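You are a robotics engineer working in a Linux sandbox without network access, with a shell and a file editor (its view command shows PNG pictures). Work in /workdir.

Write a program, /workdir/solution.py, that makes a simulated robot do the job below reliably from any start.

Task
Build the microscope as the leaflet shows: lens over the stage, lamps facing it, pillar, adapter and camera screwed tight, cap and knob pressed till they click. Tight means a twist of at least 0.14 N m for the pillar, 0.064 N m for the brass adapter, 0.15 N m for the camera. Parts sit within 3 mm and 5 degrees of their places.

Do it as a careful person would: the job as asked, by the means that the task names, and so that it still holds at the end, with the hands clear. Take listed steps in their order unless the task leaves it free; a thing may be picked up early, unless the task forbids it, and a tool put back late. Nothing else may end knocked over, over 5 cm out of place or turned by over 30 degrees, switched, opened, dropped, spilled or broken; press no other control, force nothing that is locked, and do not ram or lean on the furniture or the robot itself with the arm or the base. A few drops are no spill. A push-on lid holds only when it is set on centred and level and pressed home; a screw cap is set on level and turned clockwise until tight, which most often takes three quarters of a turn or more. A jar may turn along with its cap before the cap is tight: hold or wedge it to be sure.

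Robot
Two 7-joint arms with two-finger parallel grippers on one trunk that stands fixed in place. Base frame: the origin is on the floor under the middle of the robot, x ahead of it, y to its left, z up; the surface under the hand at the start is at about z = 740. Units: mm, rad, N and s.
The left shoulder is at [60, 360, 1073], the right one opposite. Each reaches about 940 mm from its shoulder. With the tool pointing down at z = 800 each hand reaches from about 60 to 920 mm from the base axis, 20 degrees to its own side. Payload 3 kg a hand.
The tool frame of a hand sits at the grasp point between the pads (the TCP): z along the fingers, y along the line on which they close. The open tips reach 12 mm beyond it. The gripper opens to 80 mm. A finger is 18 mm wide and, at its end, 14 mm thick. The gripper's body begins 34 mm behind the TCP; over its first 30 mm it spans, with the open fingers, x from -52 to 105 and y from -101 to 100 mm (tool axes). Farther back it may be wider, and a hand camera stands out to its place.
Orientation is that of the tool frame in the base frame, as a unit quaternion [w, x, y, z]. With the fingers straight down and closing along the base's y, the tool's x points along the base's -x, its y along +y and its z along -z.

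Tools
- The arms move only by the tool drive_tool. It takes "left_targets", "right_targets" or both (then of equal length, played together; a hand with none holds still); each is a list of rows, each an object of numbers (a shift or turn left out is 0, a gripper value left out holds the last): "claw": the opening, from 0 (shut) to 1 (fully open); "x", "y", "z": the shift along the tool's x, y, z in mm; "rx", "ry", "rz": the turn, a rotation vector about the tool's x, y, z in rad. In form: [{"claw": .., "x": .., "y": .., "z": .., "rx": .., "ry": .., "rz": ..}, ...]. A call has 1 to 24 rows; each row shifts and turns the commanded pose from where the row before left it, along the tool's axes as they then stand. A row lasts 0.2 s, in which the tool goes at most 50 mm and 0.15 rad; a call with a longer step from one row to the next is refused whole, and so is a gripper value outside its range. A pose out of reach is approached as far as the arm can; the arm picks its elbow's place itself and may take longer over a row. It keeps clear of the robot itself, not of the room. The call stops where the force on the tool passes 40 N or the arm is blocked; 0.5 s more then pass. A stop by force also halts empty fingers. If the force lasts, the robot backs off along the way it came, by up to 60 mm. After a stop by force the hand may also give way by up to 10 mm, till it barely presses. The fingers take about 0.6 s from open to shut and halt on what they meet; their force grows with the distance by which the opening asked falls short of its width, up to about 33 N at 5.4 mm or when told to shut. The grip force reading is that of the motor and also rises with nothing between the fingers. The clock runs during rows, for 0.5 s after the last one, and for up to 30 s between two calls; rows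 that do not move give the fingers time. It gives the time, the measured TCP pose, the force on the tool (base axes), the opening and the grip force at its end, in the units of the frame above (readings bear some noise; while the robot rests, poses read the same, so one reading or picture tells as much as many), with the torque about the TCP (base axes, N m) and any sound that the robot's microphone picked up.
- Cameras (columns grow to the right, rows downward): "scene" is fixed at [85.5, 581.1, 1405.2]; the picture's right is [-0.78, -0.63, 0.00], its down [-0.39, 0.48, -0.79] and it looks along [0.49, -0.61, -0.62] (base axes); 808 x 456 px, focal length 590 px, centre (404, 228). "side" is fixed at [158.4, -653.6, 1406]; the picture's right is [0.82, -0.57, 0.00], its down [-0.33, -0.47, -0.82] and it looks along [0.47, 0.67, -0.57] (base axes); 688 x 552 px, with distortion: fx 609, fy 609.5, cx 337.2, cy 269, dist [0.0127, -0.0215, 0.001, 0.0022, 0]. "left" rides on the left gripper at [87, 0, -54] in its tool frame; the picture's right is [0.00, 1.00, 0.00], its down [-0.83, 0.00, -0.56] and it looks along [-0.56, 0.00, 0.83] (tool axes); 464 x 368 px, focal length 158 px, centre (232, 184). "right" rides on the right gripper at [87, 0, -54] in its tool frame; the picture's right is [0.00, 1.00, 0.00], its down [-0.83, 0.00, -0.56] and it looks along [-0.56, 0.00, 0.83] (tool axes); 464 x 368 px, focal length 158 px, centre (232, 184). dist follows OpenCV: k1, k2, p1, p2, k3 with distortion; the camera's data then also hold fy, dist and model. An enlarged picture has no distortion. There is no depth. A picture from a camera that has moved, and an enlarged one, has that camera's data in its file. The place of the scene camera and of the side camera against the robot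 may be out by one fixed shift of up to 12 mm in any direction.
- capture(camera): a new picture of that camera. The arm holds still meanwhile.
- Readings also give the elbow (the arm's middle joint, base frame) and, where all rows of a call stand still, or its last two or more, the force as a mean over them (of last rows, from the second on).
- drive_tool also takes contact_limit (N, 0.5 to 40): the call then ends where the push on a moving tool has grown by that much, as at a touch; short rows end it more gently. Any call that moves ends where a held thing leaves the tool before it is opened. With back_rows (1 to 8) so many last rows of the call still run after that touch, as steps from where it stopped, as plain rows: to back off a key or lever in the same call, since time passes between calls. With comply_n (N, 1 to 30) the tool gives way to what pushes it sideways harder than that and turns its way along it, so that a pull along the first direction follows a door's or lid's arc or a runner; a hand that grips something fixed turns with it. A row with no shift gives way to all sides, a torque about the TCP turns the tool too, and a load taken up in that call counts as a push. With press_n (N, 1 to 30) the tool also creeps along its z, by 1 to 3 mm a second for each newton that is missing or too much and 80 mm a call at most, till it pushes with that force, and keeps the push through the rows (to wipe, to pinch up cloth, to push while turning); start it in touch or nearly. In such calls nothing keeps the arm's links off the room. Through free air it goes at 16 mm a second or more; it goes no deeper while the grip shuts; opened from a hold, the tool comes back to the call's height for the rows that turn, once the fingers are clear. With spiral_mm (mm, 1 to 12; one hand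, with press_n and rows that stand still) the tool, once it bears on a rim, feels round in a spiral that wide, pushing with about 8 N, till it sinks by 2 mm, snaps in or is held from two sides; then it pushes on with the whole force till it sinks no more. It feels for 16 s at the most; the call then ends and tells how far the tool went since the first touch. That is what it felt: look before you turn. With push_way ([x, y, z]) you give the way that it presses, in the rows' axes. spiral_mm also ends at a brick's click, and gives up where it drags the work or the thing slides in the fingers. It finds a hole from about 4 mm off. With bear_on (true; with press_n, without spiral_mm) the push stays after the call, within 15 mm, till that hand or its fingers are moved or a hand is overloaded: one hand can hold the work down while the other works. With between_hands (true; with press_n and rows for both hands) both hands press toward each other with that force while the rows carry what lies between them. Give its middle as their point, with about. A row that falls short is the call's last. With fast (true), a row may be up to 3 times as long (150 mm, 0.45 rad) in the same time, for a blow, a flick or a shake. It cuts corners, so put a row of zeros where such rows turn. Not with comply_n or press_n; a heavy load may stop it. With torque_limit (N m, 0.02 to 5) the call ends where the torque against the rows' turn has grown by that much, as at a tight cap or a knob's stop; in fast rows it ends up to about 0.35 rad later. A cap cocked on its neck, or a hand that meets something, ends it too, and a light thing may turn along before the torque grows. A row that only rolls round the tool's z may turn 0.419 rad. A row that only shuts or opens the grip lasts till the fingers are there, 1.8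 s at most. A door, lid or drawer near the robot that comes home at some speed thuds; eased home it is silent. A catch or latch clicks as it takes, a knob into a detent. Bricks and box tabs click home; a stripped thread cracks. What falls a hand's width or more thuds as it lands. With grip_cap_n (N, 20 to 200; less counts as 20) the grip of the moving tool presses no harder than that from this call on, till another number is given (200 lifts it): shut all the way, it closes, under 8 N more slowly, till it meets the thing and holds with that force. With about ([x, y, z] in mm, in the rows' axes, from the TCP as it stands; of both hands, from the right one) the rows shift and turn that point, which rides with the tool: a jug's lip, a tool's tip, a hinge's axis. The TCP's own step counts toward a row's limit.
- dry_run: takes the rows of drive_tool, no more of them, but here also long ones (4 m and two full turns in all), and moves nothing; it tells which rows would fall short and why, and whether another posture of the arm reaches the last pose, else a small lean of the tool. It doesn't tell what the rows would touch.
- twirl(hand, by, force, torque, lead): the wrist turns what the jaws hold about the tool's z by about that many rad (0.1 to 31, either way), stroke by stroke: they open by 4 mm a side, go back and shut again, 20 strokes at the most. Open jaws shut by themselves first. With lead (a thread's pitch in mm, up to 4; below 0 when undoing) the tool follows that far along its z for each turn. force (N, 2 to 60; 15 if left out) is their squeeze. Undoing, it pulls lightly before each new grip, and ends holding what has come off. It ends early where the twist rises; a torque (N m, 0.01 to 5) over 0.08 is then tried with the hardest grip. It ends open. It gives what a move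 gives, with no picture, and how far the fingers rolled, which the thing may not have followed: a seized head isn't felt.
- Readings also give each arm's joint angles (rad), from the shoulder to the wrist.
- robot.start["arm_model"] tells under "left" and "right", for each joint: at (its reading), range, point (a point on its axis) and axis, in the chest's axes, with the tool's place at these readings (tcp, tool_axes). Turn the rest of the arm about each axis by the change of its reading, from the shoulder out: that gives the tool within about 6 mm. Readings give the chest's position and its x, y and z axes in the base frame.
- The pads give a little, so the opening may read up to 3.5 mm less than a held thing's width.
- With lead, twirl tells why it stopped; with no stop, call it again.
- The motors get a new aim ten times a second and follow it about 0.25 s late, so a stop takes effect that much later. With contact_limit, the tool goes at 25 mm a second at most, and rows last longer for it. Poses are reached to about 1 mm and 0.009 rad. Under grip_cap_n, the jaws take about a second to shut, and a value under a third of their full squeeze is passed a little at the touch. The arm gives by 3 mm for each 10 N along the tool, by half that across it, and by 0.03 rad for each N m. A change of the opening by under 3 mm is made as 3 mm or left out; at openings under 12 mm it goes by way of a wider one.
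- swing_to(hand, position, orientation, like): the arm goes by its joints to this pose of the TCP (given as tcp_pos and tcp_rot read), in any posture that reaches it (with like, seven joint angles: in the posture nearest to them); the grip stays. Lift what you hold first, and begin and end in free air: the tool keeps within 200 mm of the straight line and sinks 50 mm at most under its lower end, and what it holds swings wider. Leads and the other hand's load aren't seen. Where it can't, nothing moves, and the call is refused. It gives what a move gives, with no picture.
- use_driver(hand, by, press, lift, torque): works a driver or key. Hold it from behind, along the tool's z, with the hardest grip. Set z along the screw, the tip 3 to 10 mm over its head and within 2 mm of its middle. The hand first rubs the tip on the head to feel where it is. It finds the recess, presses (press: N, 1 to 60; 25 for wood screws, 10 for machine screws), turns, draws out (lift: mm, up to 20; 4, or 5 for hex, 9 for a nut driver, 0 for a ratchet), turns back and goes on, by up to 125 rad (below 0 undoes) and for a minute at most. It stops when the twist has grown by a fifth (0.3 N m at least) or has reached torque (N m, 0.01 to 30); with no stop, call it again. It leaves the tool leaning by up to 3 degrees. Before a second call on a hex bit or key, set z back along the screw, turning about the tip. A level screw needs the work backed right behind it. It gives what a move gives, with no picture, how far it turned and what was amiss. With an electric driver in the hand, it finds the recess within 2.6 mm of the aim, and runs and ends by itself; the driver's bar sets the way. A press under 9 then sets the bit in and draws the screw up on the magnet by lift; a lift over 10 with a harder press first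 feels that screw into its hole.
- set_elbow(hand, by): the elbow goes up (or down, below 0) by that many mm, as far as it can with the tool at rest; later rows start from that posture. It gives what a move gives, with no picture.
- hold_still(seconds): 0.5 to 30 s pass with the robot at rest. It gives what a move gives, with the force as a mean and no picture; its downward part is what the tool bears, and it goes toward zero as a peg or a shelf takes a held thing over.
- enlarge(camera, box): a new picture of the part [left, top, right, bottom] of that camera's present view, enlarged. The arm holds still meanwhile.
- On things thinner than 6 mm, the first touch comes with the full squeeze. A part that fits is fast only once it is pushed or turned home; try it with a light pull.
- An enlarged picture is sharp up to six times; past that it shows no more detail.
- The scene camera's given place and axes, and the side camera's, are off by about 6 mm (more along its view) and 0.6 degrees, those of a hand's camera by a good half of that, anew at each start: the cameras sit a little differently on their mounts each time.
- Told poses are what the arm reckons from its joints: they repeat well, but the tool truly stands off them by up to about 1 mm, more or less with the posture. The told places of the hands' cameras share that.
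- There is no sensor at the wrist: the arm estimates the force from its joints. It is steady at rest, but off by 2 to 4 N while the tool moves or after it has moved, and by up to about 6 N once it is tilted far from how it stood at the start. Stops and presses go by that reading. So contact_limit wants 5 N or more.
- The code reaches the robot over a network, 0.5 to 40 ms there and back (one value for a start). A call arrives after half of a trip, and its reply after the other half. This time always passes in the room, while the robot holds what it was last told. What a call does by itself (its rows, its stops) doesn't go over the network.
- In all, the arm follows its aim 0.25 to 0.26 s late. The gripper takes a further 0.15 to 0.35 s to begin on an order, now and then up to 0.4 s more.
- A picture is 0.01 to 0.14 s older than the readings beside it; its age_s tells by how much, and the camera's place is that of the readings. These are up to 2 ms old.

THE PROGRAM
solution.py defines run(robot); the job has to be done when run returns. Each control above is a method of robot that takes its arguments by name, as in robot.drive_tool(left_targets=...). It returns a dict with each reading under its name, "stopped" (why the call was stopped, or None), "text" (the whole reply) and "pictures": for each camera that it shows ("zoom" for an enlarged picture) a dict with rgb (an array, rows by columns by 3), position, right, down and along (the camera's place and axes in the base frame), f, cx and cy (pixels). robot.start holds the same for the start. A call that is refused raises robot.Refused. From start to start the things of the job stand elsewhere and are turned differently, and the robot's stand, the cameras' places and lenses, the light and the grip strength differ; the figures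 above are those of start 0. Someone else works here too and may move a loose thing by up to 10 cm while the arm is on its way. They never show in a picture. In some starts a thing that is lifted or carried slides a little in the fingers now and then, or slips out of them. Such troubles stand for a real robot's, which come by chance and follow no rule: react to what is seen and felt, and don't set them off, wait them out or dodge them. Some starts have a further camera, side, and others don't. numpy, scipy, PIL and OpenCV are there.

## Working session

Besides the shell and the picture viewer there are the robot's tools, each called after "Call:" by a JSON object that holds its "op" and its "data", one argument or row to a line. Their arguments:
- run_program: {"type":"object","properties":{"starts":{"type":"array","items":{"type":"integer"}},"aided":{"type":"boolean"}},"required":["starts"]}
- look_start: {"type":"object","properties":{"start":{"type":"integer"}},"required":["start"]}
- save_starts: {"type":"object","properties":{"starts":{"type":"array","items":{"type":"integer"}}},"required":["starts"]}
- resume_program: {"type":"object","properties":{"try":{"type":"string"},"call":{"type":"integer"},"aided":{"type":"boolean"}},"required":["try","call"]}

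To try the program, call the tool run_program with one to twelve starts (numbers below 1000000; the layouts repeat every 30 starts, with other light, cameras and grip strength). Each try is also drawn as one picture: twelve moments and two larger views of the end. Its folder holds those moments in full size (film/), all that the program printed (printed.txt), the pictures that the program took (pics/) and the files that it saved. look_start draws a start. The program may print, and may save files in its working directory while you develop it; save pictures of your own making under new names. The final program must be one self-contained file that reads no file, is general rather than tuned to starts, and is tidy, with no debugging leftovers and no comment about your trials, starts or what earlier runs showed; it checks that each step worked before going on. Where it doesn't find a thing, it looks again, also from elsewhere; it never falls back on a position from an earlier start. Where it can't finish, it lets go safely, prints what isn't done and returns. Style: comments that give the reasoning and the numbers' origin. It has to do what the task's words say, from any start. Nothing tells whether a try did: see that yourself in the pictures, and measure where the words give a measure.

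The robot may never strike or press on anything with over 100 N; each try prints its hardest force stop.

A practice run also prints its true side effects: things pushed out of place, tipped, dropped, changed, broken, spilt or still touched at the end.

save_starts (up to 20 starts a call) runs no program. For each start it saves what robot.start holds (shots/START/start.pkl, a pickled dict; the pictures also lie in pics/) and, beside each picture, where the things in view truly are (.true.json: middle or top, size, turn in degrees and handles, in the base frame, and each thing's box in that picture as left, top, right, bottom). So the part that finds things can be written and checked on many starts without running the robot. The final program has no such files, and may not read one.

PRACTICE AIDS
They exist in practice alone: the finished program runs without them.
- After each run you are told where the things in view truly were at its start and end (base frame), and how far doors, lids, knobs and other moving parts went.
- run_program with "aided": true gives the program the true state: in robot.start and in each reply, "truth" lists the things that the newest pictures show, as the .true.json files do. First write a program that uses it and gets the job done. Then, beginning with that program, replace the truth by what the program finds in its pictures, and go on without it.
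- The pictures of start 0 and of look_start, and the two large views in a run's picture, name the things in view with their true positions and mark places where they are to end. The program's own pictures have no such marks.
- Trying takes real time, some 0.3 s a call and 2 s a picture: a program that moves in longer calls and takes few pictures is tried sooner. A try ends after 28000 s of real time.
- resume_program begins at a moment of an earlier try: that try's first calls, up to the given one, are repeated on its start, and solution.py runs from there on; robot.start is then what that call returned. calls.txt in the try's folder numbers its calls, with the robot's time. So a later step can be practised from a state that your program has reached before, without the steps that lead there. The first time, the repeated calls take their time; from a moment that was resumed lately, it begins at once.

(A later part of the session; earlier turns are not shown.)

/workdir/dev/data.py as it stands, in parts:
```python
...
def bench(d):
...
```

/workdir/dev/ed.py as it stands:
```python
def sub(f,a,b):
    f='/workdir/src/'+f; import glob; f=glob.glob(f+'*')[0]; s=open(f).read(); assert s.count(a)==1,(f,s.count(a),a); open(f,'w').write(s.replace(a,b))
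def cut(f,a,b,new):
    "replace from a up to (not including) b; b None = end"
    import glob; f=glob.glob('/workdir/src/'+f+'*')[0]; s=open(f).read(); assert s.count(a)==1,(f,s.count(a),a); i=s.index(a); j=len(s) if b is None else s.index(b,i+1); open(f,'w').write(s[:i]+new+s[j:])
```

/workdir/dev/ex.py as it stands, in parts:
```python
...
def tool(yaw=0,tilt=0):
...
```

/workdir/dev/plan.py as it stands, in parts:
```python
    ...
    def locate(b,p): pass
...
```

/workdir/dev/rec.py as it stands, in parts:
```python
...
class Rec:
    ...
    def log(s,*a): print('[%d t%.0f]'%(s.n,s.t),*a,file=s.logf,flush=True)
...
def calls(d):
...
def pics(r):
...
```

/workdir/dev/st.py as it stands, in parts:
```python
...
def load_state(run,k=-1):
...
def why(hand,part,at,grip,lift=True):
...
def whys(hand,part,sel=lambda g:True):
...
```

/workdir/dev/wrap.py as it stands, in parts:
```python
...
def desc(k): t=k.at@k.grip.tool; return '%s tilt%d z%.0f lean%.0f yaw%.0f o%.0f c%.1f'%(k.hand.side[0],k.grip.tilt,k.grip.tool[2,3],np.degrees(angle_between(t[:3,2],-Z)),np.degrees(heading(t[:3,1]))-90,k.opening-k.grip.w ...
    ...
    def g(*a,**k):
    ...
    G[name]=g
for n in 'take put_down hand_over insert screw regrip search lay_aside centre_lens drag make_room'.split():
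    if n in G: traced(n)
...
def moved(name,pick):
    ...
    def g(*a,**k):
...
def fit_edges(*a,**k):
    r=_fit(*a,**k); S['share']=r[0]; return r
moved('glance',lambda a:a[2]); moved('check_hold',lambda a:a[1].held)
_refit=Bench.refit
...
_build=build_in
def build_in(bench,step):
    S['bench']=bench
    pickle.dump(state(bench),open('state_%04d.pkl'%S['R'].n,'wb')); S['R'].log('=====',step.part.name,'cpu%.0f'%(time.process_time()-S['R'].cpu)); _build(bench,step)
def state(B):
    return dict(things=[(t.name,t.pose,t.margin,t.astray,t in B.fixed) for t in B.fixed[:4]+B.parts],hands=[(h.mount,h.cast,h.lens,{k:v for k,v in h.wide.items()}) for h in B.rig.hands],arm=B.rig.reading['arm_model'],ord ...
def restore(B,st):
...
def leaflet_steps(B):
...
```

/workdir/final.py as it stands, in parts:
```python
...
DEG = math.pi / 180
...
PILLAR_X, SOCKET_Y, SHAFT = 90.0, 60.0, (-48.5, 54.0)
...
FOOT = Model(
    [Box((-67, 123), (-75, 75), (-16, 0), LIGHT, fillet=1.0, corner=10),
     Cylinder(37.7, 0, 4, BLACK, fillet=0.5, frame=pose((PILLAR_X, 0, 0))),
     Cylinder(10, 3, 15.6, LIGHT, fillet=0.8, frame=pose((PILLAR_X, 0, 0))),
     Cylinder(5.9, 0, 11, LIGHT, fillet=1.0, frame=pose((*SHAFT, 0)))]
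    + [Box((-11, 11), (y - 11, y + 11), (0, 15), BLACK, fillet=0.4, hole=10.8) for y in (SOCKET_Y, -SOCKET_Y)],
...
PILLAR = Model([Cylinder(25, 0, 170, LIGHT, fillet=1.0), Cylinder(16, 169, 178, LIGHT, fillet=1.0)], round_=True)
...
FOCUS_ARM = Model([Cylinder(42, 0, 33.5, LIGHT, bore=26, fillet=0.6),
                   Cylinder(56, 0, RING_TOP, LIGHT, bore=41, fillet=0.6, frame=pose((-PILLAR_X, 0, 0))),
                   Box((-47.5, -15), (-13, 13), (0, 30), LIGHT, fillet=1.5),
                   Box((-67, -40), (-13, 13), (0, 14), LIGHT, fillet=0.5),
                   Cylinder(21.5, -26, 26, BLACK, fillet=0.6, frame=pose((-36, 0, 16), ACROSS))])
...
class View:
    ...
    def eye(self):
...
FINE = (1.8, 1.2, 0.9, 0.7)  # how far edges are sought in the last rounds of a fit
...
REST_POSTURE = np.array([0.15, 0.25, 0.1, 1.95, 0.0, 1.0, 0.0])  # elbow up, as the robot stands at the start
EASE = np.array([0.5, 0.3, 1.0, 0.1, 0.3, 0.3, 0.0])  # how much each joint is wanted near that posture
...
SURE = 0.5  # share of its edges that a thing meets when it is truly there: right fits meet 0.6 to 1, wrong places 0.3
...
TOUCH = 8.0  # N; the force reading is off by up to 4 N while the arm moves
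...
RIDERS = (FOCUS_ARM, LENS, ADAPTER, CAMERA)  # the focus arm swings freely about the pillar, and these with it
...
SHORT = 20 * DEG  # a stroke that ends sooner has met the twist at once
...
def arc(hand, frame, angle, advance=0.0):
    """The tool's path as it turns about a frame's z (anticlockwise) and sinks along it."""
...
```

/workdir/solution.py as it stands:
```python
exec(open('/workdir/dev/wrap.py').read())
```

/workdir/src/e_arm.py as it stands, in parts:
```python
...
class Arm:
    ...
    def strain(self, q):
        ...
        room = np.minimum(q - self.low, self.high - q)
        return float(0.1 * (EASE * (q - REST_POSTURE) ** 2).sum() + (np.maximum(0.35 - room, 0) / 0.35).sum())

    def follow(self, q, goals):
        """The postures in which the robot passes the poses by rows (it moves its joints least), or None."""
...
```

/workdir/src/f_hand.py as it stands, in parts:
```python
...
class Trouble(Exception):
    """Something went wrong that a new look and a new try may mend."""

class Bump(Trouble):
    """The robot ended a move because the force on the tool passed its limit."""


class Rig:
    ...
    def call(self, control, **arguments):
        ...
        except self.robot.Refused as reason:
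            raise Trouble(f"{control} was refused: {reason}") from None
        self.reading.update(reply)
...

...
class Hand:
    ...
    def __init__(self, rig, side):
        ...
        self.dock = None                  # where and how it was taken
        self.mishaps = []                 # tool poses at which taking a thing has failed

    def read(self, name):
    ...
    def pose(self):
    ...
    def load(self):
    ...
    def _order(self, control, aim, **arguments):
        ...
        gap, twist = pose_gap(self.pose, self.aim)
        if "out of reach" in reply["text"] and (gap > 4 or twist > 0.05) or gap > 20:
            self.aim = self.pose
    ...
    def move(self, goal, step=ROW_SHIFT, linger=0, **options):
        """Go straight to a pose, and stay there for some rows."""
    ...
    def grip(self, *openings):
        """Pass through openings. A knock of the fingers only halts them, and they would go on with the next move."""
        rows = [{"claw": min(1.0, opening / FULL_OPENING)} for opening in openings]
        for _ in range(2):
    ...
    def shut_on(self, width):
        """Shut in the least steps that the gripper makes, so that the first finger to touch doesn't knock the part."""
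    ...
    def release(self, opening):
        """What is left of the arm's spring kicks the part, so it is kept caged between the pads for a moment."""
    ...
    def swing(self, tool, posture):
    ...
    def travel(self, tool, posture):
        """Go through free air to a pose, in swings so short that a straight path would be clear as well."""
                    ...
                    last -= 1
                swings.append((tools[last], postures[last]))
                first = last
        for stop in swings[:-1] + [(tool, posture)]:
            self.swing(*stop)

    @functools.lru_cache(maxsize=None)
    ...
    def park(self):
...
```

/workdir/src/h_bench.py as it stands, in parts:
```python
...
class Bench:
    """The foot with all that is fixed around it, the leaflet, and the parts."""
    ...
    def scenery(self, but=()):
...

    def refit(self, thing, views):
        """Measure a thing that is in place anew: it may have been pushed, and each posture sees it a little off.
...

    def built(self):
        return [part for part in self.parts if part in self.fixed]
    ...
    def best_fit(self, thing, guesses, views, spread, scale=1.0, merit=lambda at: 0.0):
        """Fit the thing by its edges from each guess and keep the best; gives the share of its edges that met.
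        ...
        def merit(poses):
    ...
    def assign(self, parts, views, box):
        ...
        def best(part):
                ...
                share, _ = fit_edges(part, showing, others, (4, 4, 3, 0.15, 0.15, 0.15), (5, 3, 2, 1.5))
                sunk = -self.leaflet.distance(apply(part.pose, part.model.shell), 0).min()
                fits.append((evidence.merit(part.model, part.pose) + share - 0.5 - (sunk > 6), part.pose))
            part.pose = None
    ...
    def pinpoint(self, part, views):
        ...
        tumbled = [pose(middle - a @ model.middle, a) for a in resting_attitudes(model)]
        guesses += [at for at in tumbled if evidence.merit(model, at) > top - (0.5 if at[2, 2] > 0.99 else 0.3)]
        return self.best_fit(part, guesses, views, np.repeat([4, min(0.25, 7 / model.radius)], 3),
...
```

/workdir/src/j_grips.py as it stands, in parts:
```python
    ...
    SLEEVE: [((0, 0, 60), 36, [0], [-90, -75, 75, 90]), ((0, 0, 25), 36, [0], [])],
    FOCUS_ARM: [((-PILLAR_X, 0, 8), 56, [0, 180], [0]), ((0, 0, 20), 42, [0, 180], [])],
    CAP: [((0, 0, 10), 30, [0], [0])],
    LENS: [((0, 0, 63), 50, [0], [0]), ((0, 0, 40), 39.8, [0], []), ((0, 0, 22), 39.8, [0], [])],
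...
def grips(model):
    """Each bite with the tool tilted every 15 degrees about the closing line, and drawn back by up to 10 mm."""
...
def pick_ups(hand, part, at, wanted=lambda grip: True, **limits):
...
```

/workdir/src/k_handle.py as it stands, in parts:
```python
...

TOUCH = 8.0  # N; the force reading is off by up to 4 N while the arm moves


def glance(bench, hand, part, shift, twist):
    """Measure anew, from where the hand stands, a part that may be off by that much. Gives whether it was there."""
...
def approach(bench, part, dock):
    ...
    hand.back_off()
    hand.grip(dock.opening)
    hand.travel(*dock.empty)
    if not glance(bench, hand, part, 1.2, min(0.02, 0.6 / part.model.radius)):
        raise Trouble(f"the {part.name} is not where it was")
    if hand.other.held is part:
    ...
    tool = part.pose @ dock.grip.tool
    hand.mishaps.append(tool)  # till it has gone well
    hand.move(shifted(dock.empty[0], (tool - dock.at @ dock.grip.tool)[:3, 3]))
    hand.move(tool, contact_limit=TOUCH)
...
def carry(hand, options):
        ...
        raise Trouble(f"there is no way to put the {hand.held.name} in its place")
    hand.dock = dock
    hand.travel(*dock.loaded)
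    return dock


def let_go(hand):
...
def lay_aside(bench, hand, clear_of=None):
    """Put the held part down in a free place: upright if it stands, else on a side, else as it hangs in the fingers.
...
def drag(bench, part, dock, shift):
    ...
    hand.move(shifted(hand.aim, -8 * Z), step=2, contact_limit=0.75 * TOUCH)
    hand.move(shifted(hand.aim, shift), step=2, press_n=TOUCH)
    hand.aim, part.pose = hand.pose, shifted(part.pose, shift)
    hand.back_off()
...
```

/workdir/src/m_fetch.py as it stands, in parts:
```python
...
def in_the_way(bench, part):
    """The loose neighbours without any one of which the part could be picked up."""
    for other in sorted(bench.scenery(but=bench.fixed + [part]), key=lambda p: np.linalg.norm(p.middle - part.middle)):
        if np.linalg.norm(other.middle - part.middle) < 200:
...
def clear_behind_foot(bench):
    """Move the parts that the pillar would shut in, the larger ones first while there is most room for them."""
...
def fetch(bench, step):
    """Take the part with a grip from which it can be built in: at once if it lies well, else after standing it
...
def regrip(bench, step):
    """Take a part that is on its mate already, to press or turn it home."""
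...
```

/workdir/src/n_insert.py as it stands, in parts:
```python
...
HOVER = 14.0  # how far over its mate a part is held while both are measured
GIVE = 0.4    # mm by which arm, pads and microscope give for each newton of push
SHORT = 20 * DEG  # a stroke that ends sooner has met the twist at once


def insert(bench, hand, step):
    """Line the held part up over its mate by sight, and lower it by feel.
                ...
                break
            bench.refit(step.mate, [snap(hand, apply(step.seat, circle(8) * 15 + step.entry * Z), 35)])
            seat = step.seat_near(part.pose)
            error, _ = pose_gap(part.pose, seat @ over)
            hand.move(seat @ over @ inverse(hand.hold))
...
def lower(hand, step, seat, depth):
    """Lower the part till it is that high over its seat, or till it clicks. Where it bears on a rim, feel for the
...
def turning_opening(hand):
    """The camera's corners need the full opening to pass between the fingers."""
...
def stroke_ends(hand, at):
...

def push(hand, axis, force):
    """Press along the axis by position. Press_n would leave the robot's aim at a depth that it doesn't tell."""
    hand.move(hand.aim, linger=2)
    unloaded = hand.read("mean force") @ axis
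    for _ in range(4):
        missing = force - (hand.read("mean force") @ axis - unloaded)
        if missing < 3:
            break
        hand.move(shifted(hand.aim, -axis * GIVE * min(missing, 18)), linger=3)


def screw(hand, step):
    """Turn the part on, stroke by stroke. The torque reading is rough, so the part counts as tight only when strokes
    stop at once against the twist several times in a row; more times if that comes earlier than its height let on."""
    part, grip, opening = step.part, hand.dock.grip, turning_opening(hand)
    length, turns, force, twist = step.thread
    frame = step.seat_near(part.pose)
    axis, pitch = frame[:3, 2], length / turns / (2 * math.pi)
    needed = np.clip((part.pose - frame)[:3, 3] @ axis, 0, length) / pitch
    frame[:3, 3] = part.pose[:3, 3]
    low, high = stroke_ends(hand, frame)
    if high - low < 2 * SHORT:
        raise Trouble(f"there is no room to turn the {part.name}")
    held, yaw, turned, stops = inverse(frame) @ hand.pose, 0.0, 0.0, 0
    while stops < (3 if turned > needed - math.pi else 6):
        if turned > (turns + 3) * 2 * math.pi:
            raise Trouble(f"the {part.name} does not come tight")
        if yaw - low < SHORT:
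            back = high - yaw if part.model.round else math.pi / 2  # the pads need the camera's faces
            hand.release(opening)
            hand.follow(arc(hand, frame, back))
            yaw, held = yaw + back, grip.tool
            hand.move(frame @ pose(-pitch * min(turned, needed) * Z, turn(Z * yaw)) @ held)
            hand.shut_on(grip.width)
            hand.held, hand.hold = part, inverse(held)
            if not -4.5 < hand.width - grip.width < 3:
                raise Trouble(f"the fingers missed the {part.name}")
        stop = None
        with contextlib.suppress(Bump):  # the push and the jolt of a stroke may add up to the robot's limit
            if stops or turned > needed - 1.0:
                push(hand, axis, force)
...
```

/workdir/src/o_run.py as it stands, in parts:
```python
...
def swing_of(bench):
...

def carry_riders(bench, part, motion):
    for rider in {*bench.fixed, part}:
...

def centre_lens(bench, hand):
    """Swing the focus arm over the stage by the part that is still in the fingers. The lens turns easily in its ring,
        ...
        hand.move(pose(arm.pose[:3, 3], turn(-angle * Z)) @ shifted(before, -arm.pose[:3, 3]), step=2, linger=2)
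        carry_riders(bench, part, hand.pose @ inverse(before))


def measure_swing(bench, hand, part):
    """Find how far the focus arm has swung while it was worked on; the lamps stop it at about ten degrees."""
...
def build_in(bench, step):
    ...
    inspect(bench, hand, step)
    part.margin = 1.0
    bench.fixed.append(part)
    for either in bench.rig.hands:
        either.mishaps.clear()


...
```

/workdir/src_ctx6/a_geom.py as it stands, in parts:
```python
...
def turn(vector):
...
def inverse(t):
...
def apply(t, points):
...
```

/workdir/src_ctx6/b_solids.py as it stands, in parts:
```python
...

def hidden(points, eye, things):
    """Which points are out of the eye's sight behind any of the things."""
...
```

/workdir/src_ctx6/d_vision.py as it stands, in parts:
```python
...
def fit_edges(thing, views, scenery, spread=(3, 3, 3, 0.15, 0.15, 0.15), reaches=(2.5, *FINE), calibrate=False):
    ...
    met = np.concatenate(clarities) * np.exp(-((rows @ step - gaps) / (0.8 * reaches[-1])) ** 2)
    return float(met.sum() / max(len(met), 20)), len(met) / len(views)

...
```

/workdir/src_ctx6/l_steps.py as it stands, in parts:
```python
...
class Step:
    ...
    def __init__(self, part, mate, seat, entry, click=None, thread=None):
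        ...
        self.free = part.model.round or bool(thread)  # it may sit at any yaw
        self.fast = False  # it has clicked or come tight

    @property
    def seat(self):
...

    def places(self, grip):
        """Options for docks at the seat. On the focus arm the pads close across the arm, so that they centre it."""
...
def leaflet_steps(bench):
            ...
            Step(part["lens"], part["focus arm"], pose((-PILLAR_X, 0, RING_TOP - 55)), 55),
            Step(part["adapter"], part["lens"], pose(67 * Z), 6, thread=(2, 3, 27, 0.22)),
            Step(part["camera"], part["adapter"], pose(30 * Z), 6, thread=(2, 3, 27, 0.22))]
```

```bash
cd /workdir && python3 - <<'E'
from PIL import Image
ims=[Image.open('runs/033_start97/film/%s.png'%n) for n in('07_1177s','08_1607s','09_1978s')]
print(ims[0].size)
w,h=ims[0].size
o=Image.new('RGB',(w*3,h))
for i,m in enumerate(ims): o.paste(m,(i*w,0))
o.save('/tmp/a.png')
E
cat runs/033_start97/printed.txt | tail -20 | cut -c1-300
```

```text
(640, 400)
```

View /tmp/a.png

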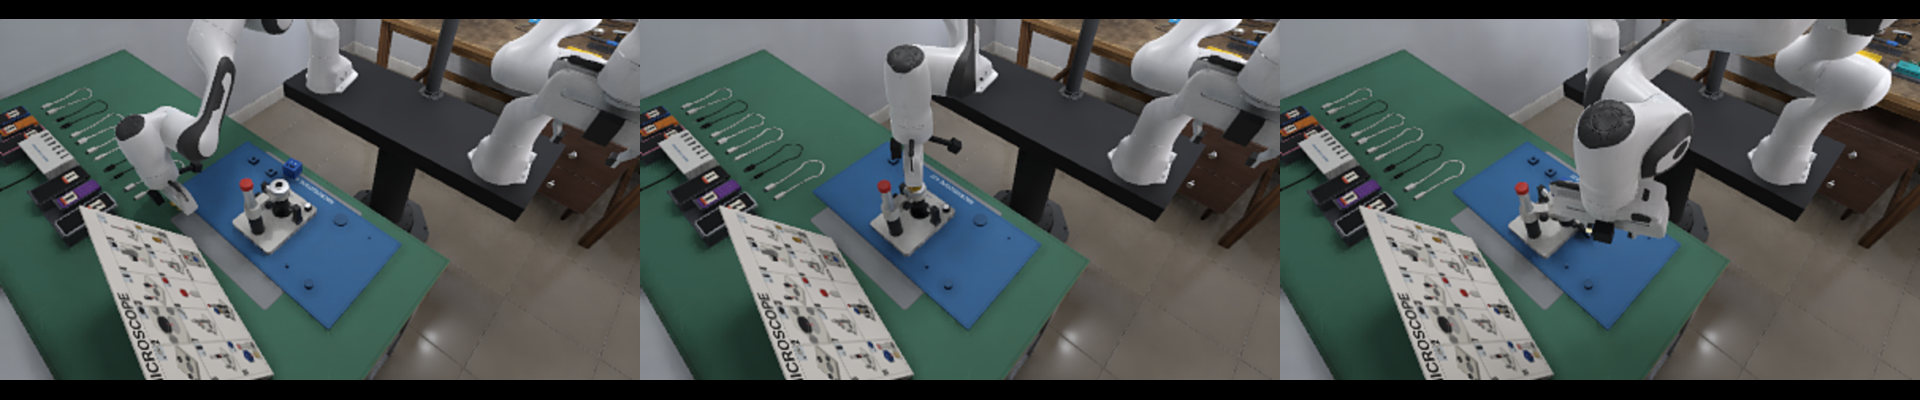

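```bash
cd /workdir && rm -rf src_ctx7 && cp -r src src_ctx7 && cat > /tmp/e1.py <<'E'
exec(open('/workdir/dev/ed.py').read())
# ---- vision
sub('d_','return float(met.sum() / max(len(met), 20)), len(met) / len(views)',
 '# A thing that has all but left the pictures proves nothing by the few edges that remain.\n    return float(met.sum() / max(len(met), 15 + 30 * len(views))), len(met) / len(views)')
sub('b_','def hidden(points, eye, things):','''def overlap(a, b):
    """How deep two things reach into each other."""
    return max(-p.distance(apply(q.pose, q.model.shell), 0).min() - p.margin for p, q in ((a, b), (b, a)))


def hidden(points, eye, things):''')
cut('h_','    def refit(self, thing, views):','    def built(self):','''    def loose(self, but=()):
        return self.scenery(but=[*self.fixed, *but])

    def refit(self, thing, views):
        """Measure a thing that is in place anew, as each posture sees it a little off. Only the foot can have been
        pushed far, and it takes along all that is built on it."""
        before = thing.pose
        spread = {FOOT: (2, 2, 0.6, 5e-4, 5e-4, 0.007), PILLAR: (1, 1, 0.6, 0.002, 0.002, 1e-4)}.get(
            thing.model, (2, 2, 0.8, 0.007, 0.007, 0.03))
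        share, _ = fit_edges(thing, views, self.scenery(), spread, (3, 2, *FINE))
        if thing is not self.foot:
            if share < 0.8 * SURE or not thing.model.alike_poses(thing.pose, before, 4):
                thing.pose = before
            return
        if share < SURE + 0.1:
            guesses = [thing.pose] + [before @ pose(way * reach, turn(Z * yaw)) for way in circle(8)
                                      for reach in (7, 15) for yaw in (0, -0.1, 0.1)]
            if self.best_fit(thing, guesses, views, (*spread[:5], 0.03)) < SURE:
                thing.pose = before
        for part in self.built():
            part.pose = thing.pose @ inverse(before) @ part.pose

''')
sub('h_','''                sunk = -self.leaflet.distance(apply(part.pose, part.model.shell), 0).min()
                fits.append((evidence.merit(part.model, part.pose) + share - 0.5 - (sunk > 6), part.pose))''',
'''                clash = any(overlap(part, other) > 5 for other in [self.leaflet] + self.loose(but=[part]))
                fits.append((evidence.merit(part.model, part.pose) + share - 0.5 - clash, part.pose))''')
sub('i_','''                part.margin = 1.0
                return
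''','''                part.margin = 1.0
                for other in bench.loose(but=[part]):  # what was seen from afar in the same place was a mistake
                    other.astray = overlap(part, other) > 5
                return
''')
sub('m_','sorted(bench.scenery(but=bench.fixed + [part]), key','sorted(bench.loose(but=[part]), key')
# ---- hand
sub('f_','''class Bump(Trouble):''','''class Refusal(Trouble):
    """The robot would not take a call, and nothing has moved."""


class Bump(Trouble):''')
sub('f_','raise Trouble(f"{control} was refused','raise Refusal(f"{control} was refused')
sub('f_','''        if "out of reach" in reply["text"] and (gap > 4 or twist > 0.05) or gap > 20:''',
'''        if "press_n" not in arguments and (gap > 20 or "out of reach" in reply["text"] and (gap > 4 or twist > 0.05)):''')
sub('f_','''                swings.append((tools[last], postures[last]))
                first = last
        for stop in swings[:-1] + [(tool, posture)]:
            self.swing(*stop)
''','''                swings.append((tools[first + 1:last + 1], postures[last]))
                first = last
        swings[-1][0][-1] = tool  # the arm model is good to a millimetre only
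        for tools, goal in swings:
            try:
                self.swing(tools[-1], goal)
            except Refusal:
                for waypoint in tools:
                    self.move(waypoint)
''')
sub('f_','# tool poses at which taking a thing has failed','# tool poses at which taking or placing a thing has failed')
sub('e_','''        return float(0.1 * (EASE * (q - REST_POSTURE) ** 2).sum() + (np.maximum(0.35 - room, 0) / 0.35).sum())''',
'''        return float(0.1 * (EASE * (q - REST_POSTURE) ** 2).sum() + (np.maximum(0.35 - room, 0) / 0.35).sum()
                     + 2 * max(abs(q[4]) - 2.2, 0))  # swing_to may find no way to a forearm that is rolled right over''')
# ---- handling
sub('k_','''    hand.grip(dock.opening)
    hand.travel(*dock.empty)
''','''    hand.grip(dock.opening)
    hand.mishaps.append(dock.at @ dock.grip.tool)  # till it has gone well
    hand.travel(*dock.empty)
''')
sub('k_','''    hand.mishaps.append(tool)  # till it has gone well
''','')
sub('k_','''    hand.dock = dock
    hand.travel(*dock.loaded)
''','''    hand.dock = dock
    hand.mishaps.append(dock.at @ dock.grip.tool)
    hand.travel(*dock.loaded)
    hand.mishaps.pop()
''')
sub('k_','''    hand.move(shifted(hand.aim, shift), step=2, press_n=TOUCH)
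''','''    hand.move(shifted(hand.aim, -GIVE * TOUCH * Z))
    hand.move(shifted(hand.aim, shift), step=3, contact_limit=2 * TOUCH)
''')
sub('k_','''the arm moves
''','''the arm moves
GIVE = 0.4   # mm by which arm, pads and microscope give for each newton of push
''')
sub('n_','''GIVE = 0.4    # mm by which arm, pads and microscope give for each newton of push
''','')
sub('j_','''    FOCUS_ARM: [((-PILLAR_X, 0, 8), 56, [0, 180], [0]), ((0, 0, 20), 42, [0, 180], [])],
''','''    FOCUS_ARM: [((-PILLAR_X - 23.2 * math.cos(a * DEG), 23.2 * math.sin(a * DEG), 8), 9.6, [90 - a, 270 - a], [0])
                for a in (30, -30)] + [((-36, 0, 16), 52, [0, 180], []), ((0, 0, 20), 42, [0, 180], [])],
''')
sub('l_','''        self.fast = False  # it has clicked or come tight
''','''        self.fast = False  # it has clicked or come tight
        self.turned = 0.0  # how far it has been screwed on
''')
sub('l_','''thread=(2, 3, 27, 0.22)),
            Step(part["camera"], part["adapter"], pose(30 * Z), 6, thread=(2, 3, 27, 0.22))]''','''thread=(2, 3, 27, 0.18)),
            Step(part["camera"], part["adapter"], pose(30 * Z), 6, thread=(2, 3, 27, 0.18))]''')
# ---- insert
sub('n_','''            bench.refit(step.mate, [snap(hand, apply(step.seat, circle(8) * 15 + step.entry * Z), 35)])
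            seat = step.seat_near(part.pose)
''','''            seat = seat_in_sight(bench, hand, step)
''')
sub('n_','''def insert(bench, hand, step):''','''def seat_in_sight(bench, hand, step):
    """The seat as the hand's camera shows it. One view of a small part serves for this moment only."""
    mate, known = step.mate, step.mate.pose
    bench.refit(mate, [snap(hand, apply(step.seat, circle(8) * 15 + step.entry * Z), 35)])
    seat = step.seat_near(step.part.pose)
    if mate is not bench.foot:
        mate.pose = known
    return seat


def insert(bench, hand, step):''')
cut('n_','def push(hand, axis, force):',None,'''def push(hand, axis, force):
    """Press along the axis by position; press_n would leave the robot's aim at a depth that it doesn't tell.
    The arm bends aside under the push and would shove the foot, so its aim gives way to that, by 0.3 mm a newton."""
    hand.move(hand.aim, linger=2)
    unloaded, start, across = hand.read("mean force"), hand.pose, np.eye(3) - np.outer(axis, axis)
    for _ in range(6):
        felt = hand.read("mean force") - unloaded
        missing, aside = force - felt @ axis, across @ (0.3 * felt - (hand.pose - start)[:3, 3])
        if missing < 3 and np.linalg.norm(aside) < 1.2:
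            break
        hand.move(shifted(hand.aim, 0.8 * aside - axis * GIVE * np.clip(missing, 0, 12)), linger=3)


def screw(bench, hand, step):
    """Turn the part on in light strokes till the thread's turns are done, and then tight in short, firm ones.

    The torque reading is rough: one stroke in seven stops without cause, and one in three misses the twist. So the
    signs are counted. Three early stops show the thread's end as well as the number of turns does, and two more,
    from firm strokes, that it is tight."""
    part, grip, opening = step.part, hand.dock.grip, turning_opening(hand)
    length, turns, force, twist = step.thread
    frame = step.seat_near(part.pose)
    frame[:3, 3] = part.pose[:3, 3]
    axis, whole = frame[:3, 2], turns * 2 * math.pi
    low, high = stroke_ends(hand, frame)
    if high - low < 2 * SHORT:
        raise Trouble(f"there is no room to turn the {part.name}")
    held, yaw, signs, most = inverse(frame) @ hand.pose, 0.0, 0, max(step.turned, whole) + whole
    while signs < 5:
        if step.turned > most:
            raise Trouble(f"the {part.name} does not come tight")
        if yaw - low < SHORT:
            hand.release(opening)
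            frame = follow_swing(bench, hand, part, frame)
            back = high - yaw if part.model.round else math.pi / 2  # the pads need the camera's faces
            hand.follow(arc(hand, frame, back))
            yaw, held = yaw + back, grip.tool
            hand.move(frame @ pose(rotation=turn(Z * yaw)) @ held)
            hand.shut_on(grip.width)
            if not -4.5 < hand.width - grip.width < 3:
                raise Trouble(f"the fingers missed the {part.name}")
            hand.held, hand.hold = part, inverse(held)
        signs = max(signs, 3 * (step.turned > whole + 0.5))
        firm, stop = signs >= 3, None
        with contextlib.suppress(Bump):  # the push and the jolt of a stroke may add up to the robot's limit
            if firm:
                push(hand, axis, force)
            else:
                hand.move(shifted(hand.aim, -axis * GIVE * 5))
            stroke = min(yaw - low, 2 * SHORT if firm else math.pi)
            stop = hand.follow(arc(hand, frame, -stroke, length * stroke / whole), torque_limit=twist if firm else 0.3)
        done = wrap(yaw - heading((inverse(frame) @ hand.pose @ inverse(held))[:3, 0]) - 2) + 2
        if stop is not None:
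            signs = signs + (firm or done < SHORT) if stop else max(signs - 1, 0)
        if step.turned < whole:
            frame = shifted(frame, -axis * length * done / whole)
        yaw, step.turned = yaw - done, step.turned + max(done, 0.05)
        hand.move(frame @ pose(rotation=turn(Z * yaw)) @ held, linger=1)  # unloaded, and back on the axis
    step.fast = True


def follow_swing(bench, hand, part, frame):
    """Once let go, a part on the focus arm may drift aside, and the open fingers would sweep it away as they turn back.
    Bring the hand over it again, and give the frame of its axis."""
    if part.model in RIDERS:
        if not glance(bench, hand, part, 2.5, 0.02):
            raise Trouble(f"the {part.name} has swung out of the fingers")
        drift = frame[:3, :2] @ apply(inverse(frame), part.middle)[:2]
        if np.linalg.norm(drift) > 1.5:  # less is within the error of one view
            hand.move(shifted(hand.aim, drift))
            return shifted(frame, drift)
    return frame
''')
E
python3 /tmp/e1.py && cat dev/load.py dev/build.py
```

```text
import glob,sys,time,pickle
for _f in sorted(glob.glob('/workdir/src/*.py')): exec(compile(open(_f).read(),_f,'exec'))
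np.set_printoptions(precision=2,suppress=True,linewidth=200)
import glob
head='''"""Builds the microscope that the leaflet shows."""
'''
src='\n\n'.join(open(f).read().strip('\n')+'\n' for f in sorted(glob.glob('/workdir/src/*.py')))
open('/workdir/final.py','w').write(head+'\n'+src)
```

```bash
cd /workdir && cat > /tmp/e2.py <<'E'
exec(open('/workdir/dev/ed.py').read())
sub('f_','rows = [{"claw": min(1.0, opening / FULL_OPENING)} for opening in openings]','rows = [{"claw": float(np.clip(opening / FULL_OPENING, 0, 1))} for opening in openings]')
sub('h_','''        guesses += [at for at in tumbled if''','''        guesses += [at for at in part.likely if pose_gap(at, part.pose)[0] < 60]
        guesses += [at for at in tumbled if''')
sub('l_','''    def places(self, grip):''','''    def likely(self):
        """The poses in which the part may be found on its mate."""
        yaws = [0] if self.part.model.round else range(-45, 46, 9)
        return [self.seat @ pose(rotation=turn(Z * yaw * DEG)) for yaw in yaws]

    def places(self, grip):''')
cut('o_','def carry_riders(','def centre_lens','''def carry_riders(bench, motion):
    """Follow a swing of the focus arm with it and with all that is built on it."""
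    for rider in {*bench.fixed, swing_of(bench)[0]}:
        if rider.model in RIDERS and not any(hand.held is rider for hand in bench.rig.hands):
            rider.pose = motion @ rider.pose


''')
sub('o_','carry_riders(bench, part, hand.pose @ inverse(before))','carry_riders(bench, hand.pose @ inverse(before))')
cut('o_','def measure_swing(',None,'''def measure_swing(bench, hand):
    """Find how far the focus arm has swung. The lamps stop the lens at about ten degrees; only if the arm isn't
    within that is it sought all round, in wider pictures, and then measured again."""
    arm, _ = swing_of(bench)
    for border, reach in ((18, 15), (90, 96), (18, 15)):
        views, foot_views = close_ups(hand, arm, border, also=bench.foot)
        bench.refit(bench.foot, foot_views)
        before = arm.pose
        guesses = [before @ pose(rotation=turn(Z * angle * DEG)) for angle in range(-reach, reach + 1, 3)]
        share = bench.best_fit(arm, guesses, views, (1.5, 1.5, 1, 0.015, 0.015, 0.02))
        motion, arm.pose = arm.pose @ inverse(before), before
        if share > SURE:
            carry_riders(bench, motion)
            if reach == 15:
                return
    raise Trouble("the focus arm is not on the pillar as it should be")


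def survey(bench, hand):
    """After trouble, the foot may have been shoved and the focus arm swung."""
    if swing_of(bench)[0] in bench.fixed:
        measure_swing(bench, hand)
    else:
        bench.refit(bench.foot, close_ups(hand, bench.foot, 25))


def fault(bench, step):
    """What is amiss with a step, if anything. The task allows 3 mm and 5 degrees."""
    part, (aside, above, angle) = step.part, step.misfit()
    if aside > 2.5 or abs(above) > 2.5 or angle > 4.5 * DEG:
        return f"the {part.name} is not in its place"
    if (step.click or step.thread) and not step.fast:
        return f"the {part.name} is not fast"
    if part.model in RIDERS and abs(swing_of(bench)[1]) * PILLAR_X > (1.8 if part.model is CAMERA else 5):
        return "the lens is not over the stage"
    return None


def inspect(bench, hand, step):
    """Look at the part on its mate from two sides."""
    part, model = step.part, step.part.model
    if model in RIDERS:
        measure_swing(bench, hand)
    if pose_gap(part.pose, step.seat_near(part.pose))[0] > 6 and model is not FOCUS_ARM:  # it has slid or swung there
        part.pose = step.seat_near(part.pose)
    views, mate_views = close_ups(hand, part, also=step.mate)
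    bench.refit(step.mate, mate_views)
    if bench.best_fit(part, [part.pose, step.seat_near(part.pose)], views,
                      np.repeat([2, min(0.05, 2 / model.radius)], 3)) < SURE:
        raise Trouble(f"the {part.name} does not show in its place")
    aside, above, angle = step.misfit()
    print(f"The {part.name} is {aside:.1f} mm aside, {above:.1f} mm above and {angle / DEG:.1f} degrees off its seat.")
    if amiss := fault(bench, step):
        raise Trouble(amiss)
    if model.round:  # its yaw doesn't show, so it takes its seat's; only the lens has play enough to lean
        lean = shortest_turn(step.seat[:3, 2], part.pose[:3, 2]) if model is LENS else np.eye(3)
        part.pose = pose(part.middle, lean @ step.seat[:3, :3]) @ pose(-model.middle)


def fit_part(bench, step):
    """Put the part in, or go on with it where it is on its mate already. Gives the hand that did it."""
    part, again = step.part, step.engaged()
    if again:
        hand = regrip(bench, step)
    else:
        step.fast, step.turned, hand = False, 0.0, fetch(bench, step)
        insert(bench, hand, step)
    try:
        if step.thread and not step.fast:
            screw(bench, hand, step)
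        elif again and not step.fast and not lower(hand, step, step.seat_near(part.pose), 0):
            raise Trouble(f"the {part.name} does not go home")
        if part.model in RIDERS:
            centre_lens(bench, hand)
    finally:
        let_go(hand)
    if part.model in SLIDES:
        part.pose = step.seat_near(part.pose)
    return hand


def build_in(bench, step, attempt):
    """Do a step and check it. One that was done before is only checked."""
    part, hand = step.part, nearer_hands(bench.rig, step.seat[:3, 3])[0]
    if part in bench.fixed:
        bench.fixed.remove(part)
    else:
        if attempt:
            survey(bench, hand)
        part.likely = step.likely()
        locate(bench, part)
        if fault(bench, step):
            hand = fit_part(bench, step)
    inspect(bench, hand, step)
    part.margin = 1.0
    bench.fixed.append(part)
    for either in bench.rig.hands:
        either.mishaps.clear()


def free_hands(bench, steps, attempt):
    """After trouble: leave a part that is on its mate there, and put any other down; at last just where it is."""
    for hand, step in itertools.product(bench.rig.hands, steps):
        if hand.held is step.part:
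            if step.mate in bench.fixed and step.engaged():
                let_go(hand)
            elif attempt < TRIES - 2:
                lay_aside(bench, hand)
            else:
                hand.move(shifted(hand.aim, (TABLE_HEIGHT - hand.aim[2, 3]) * Z), step=5, contact_limit=TOUCH)
                let_go(hand)


def persist(bench, steps, work):
    """Try the work, with empty hands, till it goes without trouble. Gives whether it did."""
    for attempt in range(TRIES):
        try:
            free_hands(bench, steps, attempt)
            work(attempt)
            return True
        except Trouble as trouble:
            print(f"Trouble: {trouble}.")
    return False


def run(robot):
    bench = Bench(Rig(robot))
    if not persist(bench, [], functools.partial(explore, bench)):
        print("Not done: the kit was not found, and nothing was built.")
        return
    steps = leaflet_steps(bench)
    # The lamps only stand in their sockets, where a swinging lens may hit them, so they get a second look at the end.
    for step in steps + [step for step in steps if step.part.model in (LAMP, CAMERA)]:
        if step.part.model is PILLAR:
            persist(bench, steps, lambda _: clear_behind_foot(bench))
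        if not persist(bench, steps, functools.partial(build_in, bench, step)):
            break
    persist(bench, steps, lambda _: [hand.park() for hand in bench.rig.hands])
    left = [step.part.name for step in steps if step.part not in bench.fixed]
    print(f"Not done: {', '.join(left)}." if left else "The microscope is built.")
''')
E
python3 /tmp/e2.py && python3 - <<'E'
s=open('/workdir/dev/wrap.py').read()
s=s.replace("def build_in(bench,step):","def build_in(bench,step,attempt):").replace("_build(bench,step)\n","_build(bench,step,attempt)\n")
s=s.replace("order=[B.parts.index(s.part) for s in S['steps']])","order=[B.parts.index(s.part) for s in S['steps']],fast=[(s.fast,s.turned) for s in S['steps']])")
s=s.replace("drag make_room'","drag make_room survey'")
s=s.replace("moved('glance'","""_push=push
def push(hand,axis,force):
    _push(hand,axis,force); S['R'].log('   push',hand.read('mean force').round(),hand.pose[:3,3].round(1))
moved('glance'""")
s+='''
def resume(robot,folder,n,upto=None):
    """go on from a saved state"""
    import types
    st=pickle.load(open('/workdir/runs/%s/state_%04d.pkl'%(folder,n),'rb'))
    with open('/workdir/runs/%s/calls.pkl'%folder,'rb') as h: first=pickle.load(h)[2]
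    start={**first,**robot.start}; start['arm_model']=first['arm_model']
    from rec import pics
    start['pictures']=pics(first)['pictures']
    class P:
        Refused=robot.Refused
        def __getattr__(s,k): return getattr(robot,k)
    p=P(); p.start=start
    R=S['R']=Rec(p); G['print']=R.log
    try:
        B=Bench(Rig(R)); restore(B,st); steps=leaflet_steps(B)
        for s,i in zip(steps,st['order']): s.part=B.parts[i]; s.fast=s.part in B.fixed
        for s,(f,t) in zip(steps,st.get('fast',[])): s.fast,s.turned=f,t
        for s in [s for s in steps[:upto] if s.part not in B.fixed]+[s for s in steps if s.part.model in (LAMP,CAMERA) and not upto]:
            if not persist(B,steps,functools.partial(build_in,B,s)): break
        persist(B,steps,lambda _:[h.park() for h in B.rig.hands])
    except Exception: R.log(traceback.format_exc())
    R.log('end')
'''
open('/workdir/dev/wrap.py','w').write(s)
E
cat > /tmp/t.py <<'E'
exec(open('/workdir/dev/st.py').read())
rig,B,steps=load_state('033_start91',591)
s=steps[6]; p=s.part
print(len(grips(FOCUS_ARM)),[(g.tilt,g.width,g.tool[:3,3].round(1).tolist()) for g in grips(FOCUS_ARM) if g.builds][:8])
for h in rig.hands:
    print(h.side,whys(h,p,lambda g:g.builds),[why(h,p,s.seat,g) for g in grips(FOCUS_ARM) if g.builds])
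    print([desc(d) for d in itertools.islice(pick_ups(h,p,p.pose,lambda g:g.builds),4)])
E
OMP_NUM_THREADS=1 python3 /tmp/t.py
```

```text
362 [(0, 9.6, [-110.1, 11.6, 8.0]), (0, 9.6, [-110.1, 11.6, 10.5]), (0, 9.6, [-110.1, 11.6, 13.0]), (0, 9.6, [-110.1, 11.6, 15.5]), (0, 9.6, [-110.1, 11.6, 18.0]), (0, 9.6, [-110.1, 11.6, 8.0]), (0, 9.6, [-110.1, 11.6, 10.5]), (0, 9.6, [-110.1, 11.6, 13.0])]
left {'room board': 12, 'ok': 6, 'ik': 2} ['ok', 'ok', 'ok', 'ok', 'ok', 'ok', 'ok', 'ok', 'ok', 'ok', 'loaded', 'loaded', 'loaded', 'loaded', 'loaded', 'ok', 'ok', 'ok', 'ok', 'ok']
['l tilt0 z16 lean0 yaw-60 o14 c0.2', 'l tilt0 z16 lean0 yaw60 o14 c0.2', 'l tilt0 z18 lean0 yaw-60 o14 c0.2', 'l tilt0 z18 lean0 yaw60 o14 c0.2']
right {'room board': 12, 'ok': 6, 'ik': 2} ['ok', 'ok', 'ok', 'ok', 'ok', 'ok', 'ok', 'ok', 'ok', 'ok', 'ok', 'ok', 'ok', 'ok', 'ok', 'ok', 'ok', 'ok', 'ok', 'ok']
['r tilt0 z16 lean0 yaw-240 o14 c0.1', 'r tilt0 z18 lean0 yaw-240 o14 c0.1', 'r tilt0 z16 lean0 yaw60 o14 c0.5', 'r tilt0 z18 lean0 yaw60 o14 c0.4']
```

```bash
cd /workdir && sed -i 's/23.2 \* math.sin(a \* DEG), 8)/23.2 * math.sin(a * DEG), 9)/' src/j_grips.py && cat > solution.py <<'E'
exec(open('/workdir/dev/wrap.py').read())
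def run(robot): resume(robot,'033_start91',591)
E
```

```text
(no output)
```

Call:
{"op": "resume_program", "data": {
  "try": "033_start91",
  "call": 591
}}

```text
start 91: the program ran to its end; ended at 1752 s after 690 calls; force stops 0; side effects: none; picture: runs/034_start91/film.png
truly, at the start (base frame, mm): stage disc middle [443.0, 225.0, 761.0], turned -90.0 degrees; lamp middle [377.0, -46.0, 754.0], turned -127.0 degrees; lamp middle [683.0, -186.0, 757.0], turned 105.0 degrees; height sleeve middle [657.0, 329.0, 783.0], turned -23.0 degrees; focus arm middle [529.0, 300.0, 765.0], turned -90.0 degrees; zoom lens middle [750.0, 24.0, 773.0], turned 24.0 degrees; dimmer knob middle [514.0, 375.0, 756.0], turned -165.0 degrees; pillar middle [643.0, 215.0, 837.0], turned -90.0 degrees; pillar cap middle [402.0, -216.0, 755.0], turned -155.0 degrees; brass adapter middle [708.0, -243.0, 758.0], turned 173.0 degrees; camera middle [570.0, -43.0, 771.0], turned 34.0 degrees; microscope foot middle [558.0, 85.0, 764.0], turned -90.0 degrees; microscope work board middle [543.0, 85.0, 751.0], turned -90.0 degrees; white charging lead middle [667.0, -310.0, 742.0]; small flat plug middle [766.0, -284.0, 744.0], turned -90.0 degrees; wide plug middle [767.0, -336.0, 744.0], turned -90.0 degrees
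truly, at the end (base frame, mm): stage disc middle [534.0, 85.0, 765.0], turned -45.0 degrees; lamp middle [534.0, 137.0, 796.0], turned -90.0 degrees; lamp middle [534.0, 34.0, 796.0], turned 90.0 degrees; height sleeve middle [624.0, 85.0, 803.0], turned -30.0 degrees; focus arm middle [576.0, 86.0, 854.0], turned -91.0 degrees; zoom lens middle [535.0, 87.0, 833.0], turned -146.0 degrees; dimmer knob middle [486.0, 140.0, 775.0], turned -6.0 degrees; pillar middle [624.0, 85.0, 857.0], turned 6.0 degrees; pillar cap middle [624.0, 85.0, 945.0], turned -152.0 degrees; brass adapter middle [533.0, 86.0, 882.0], turned -36.0 degrees; camera middle [532.0, 86.0, 917.0], turned 180.0 degrees
```

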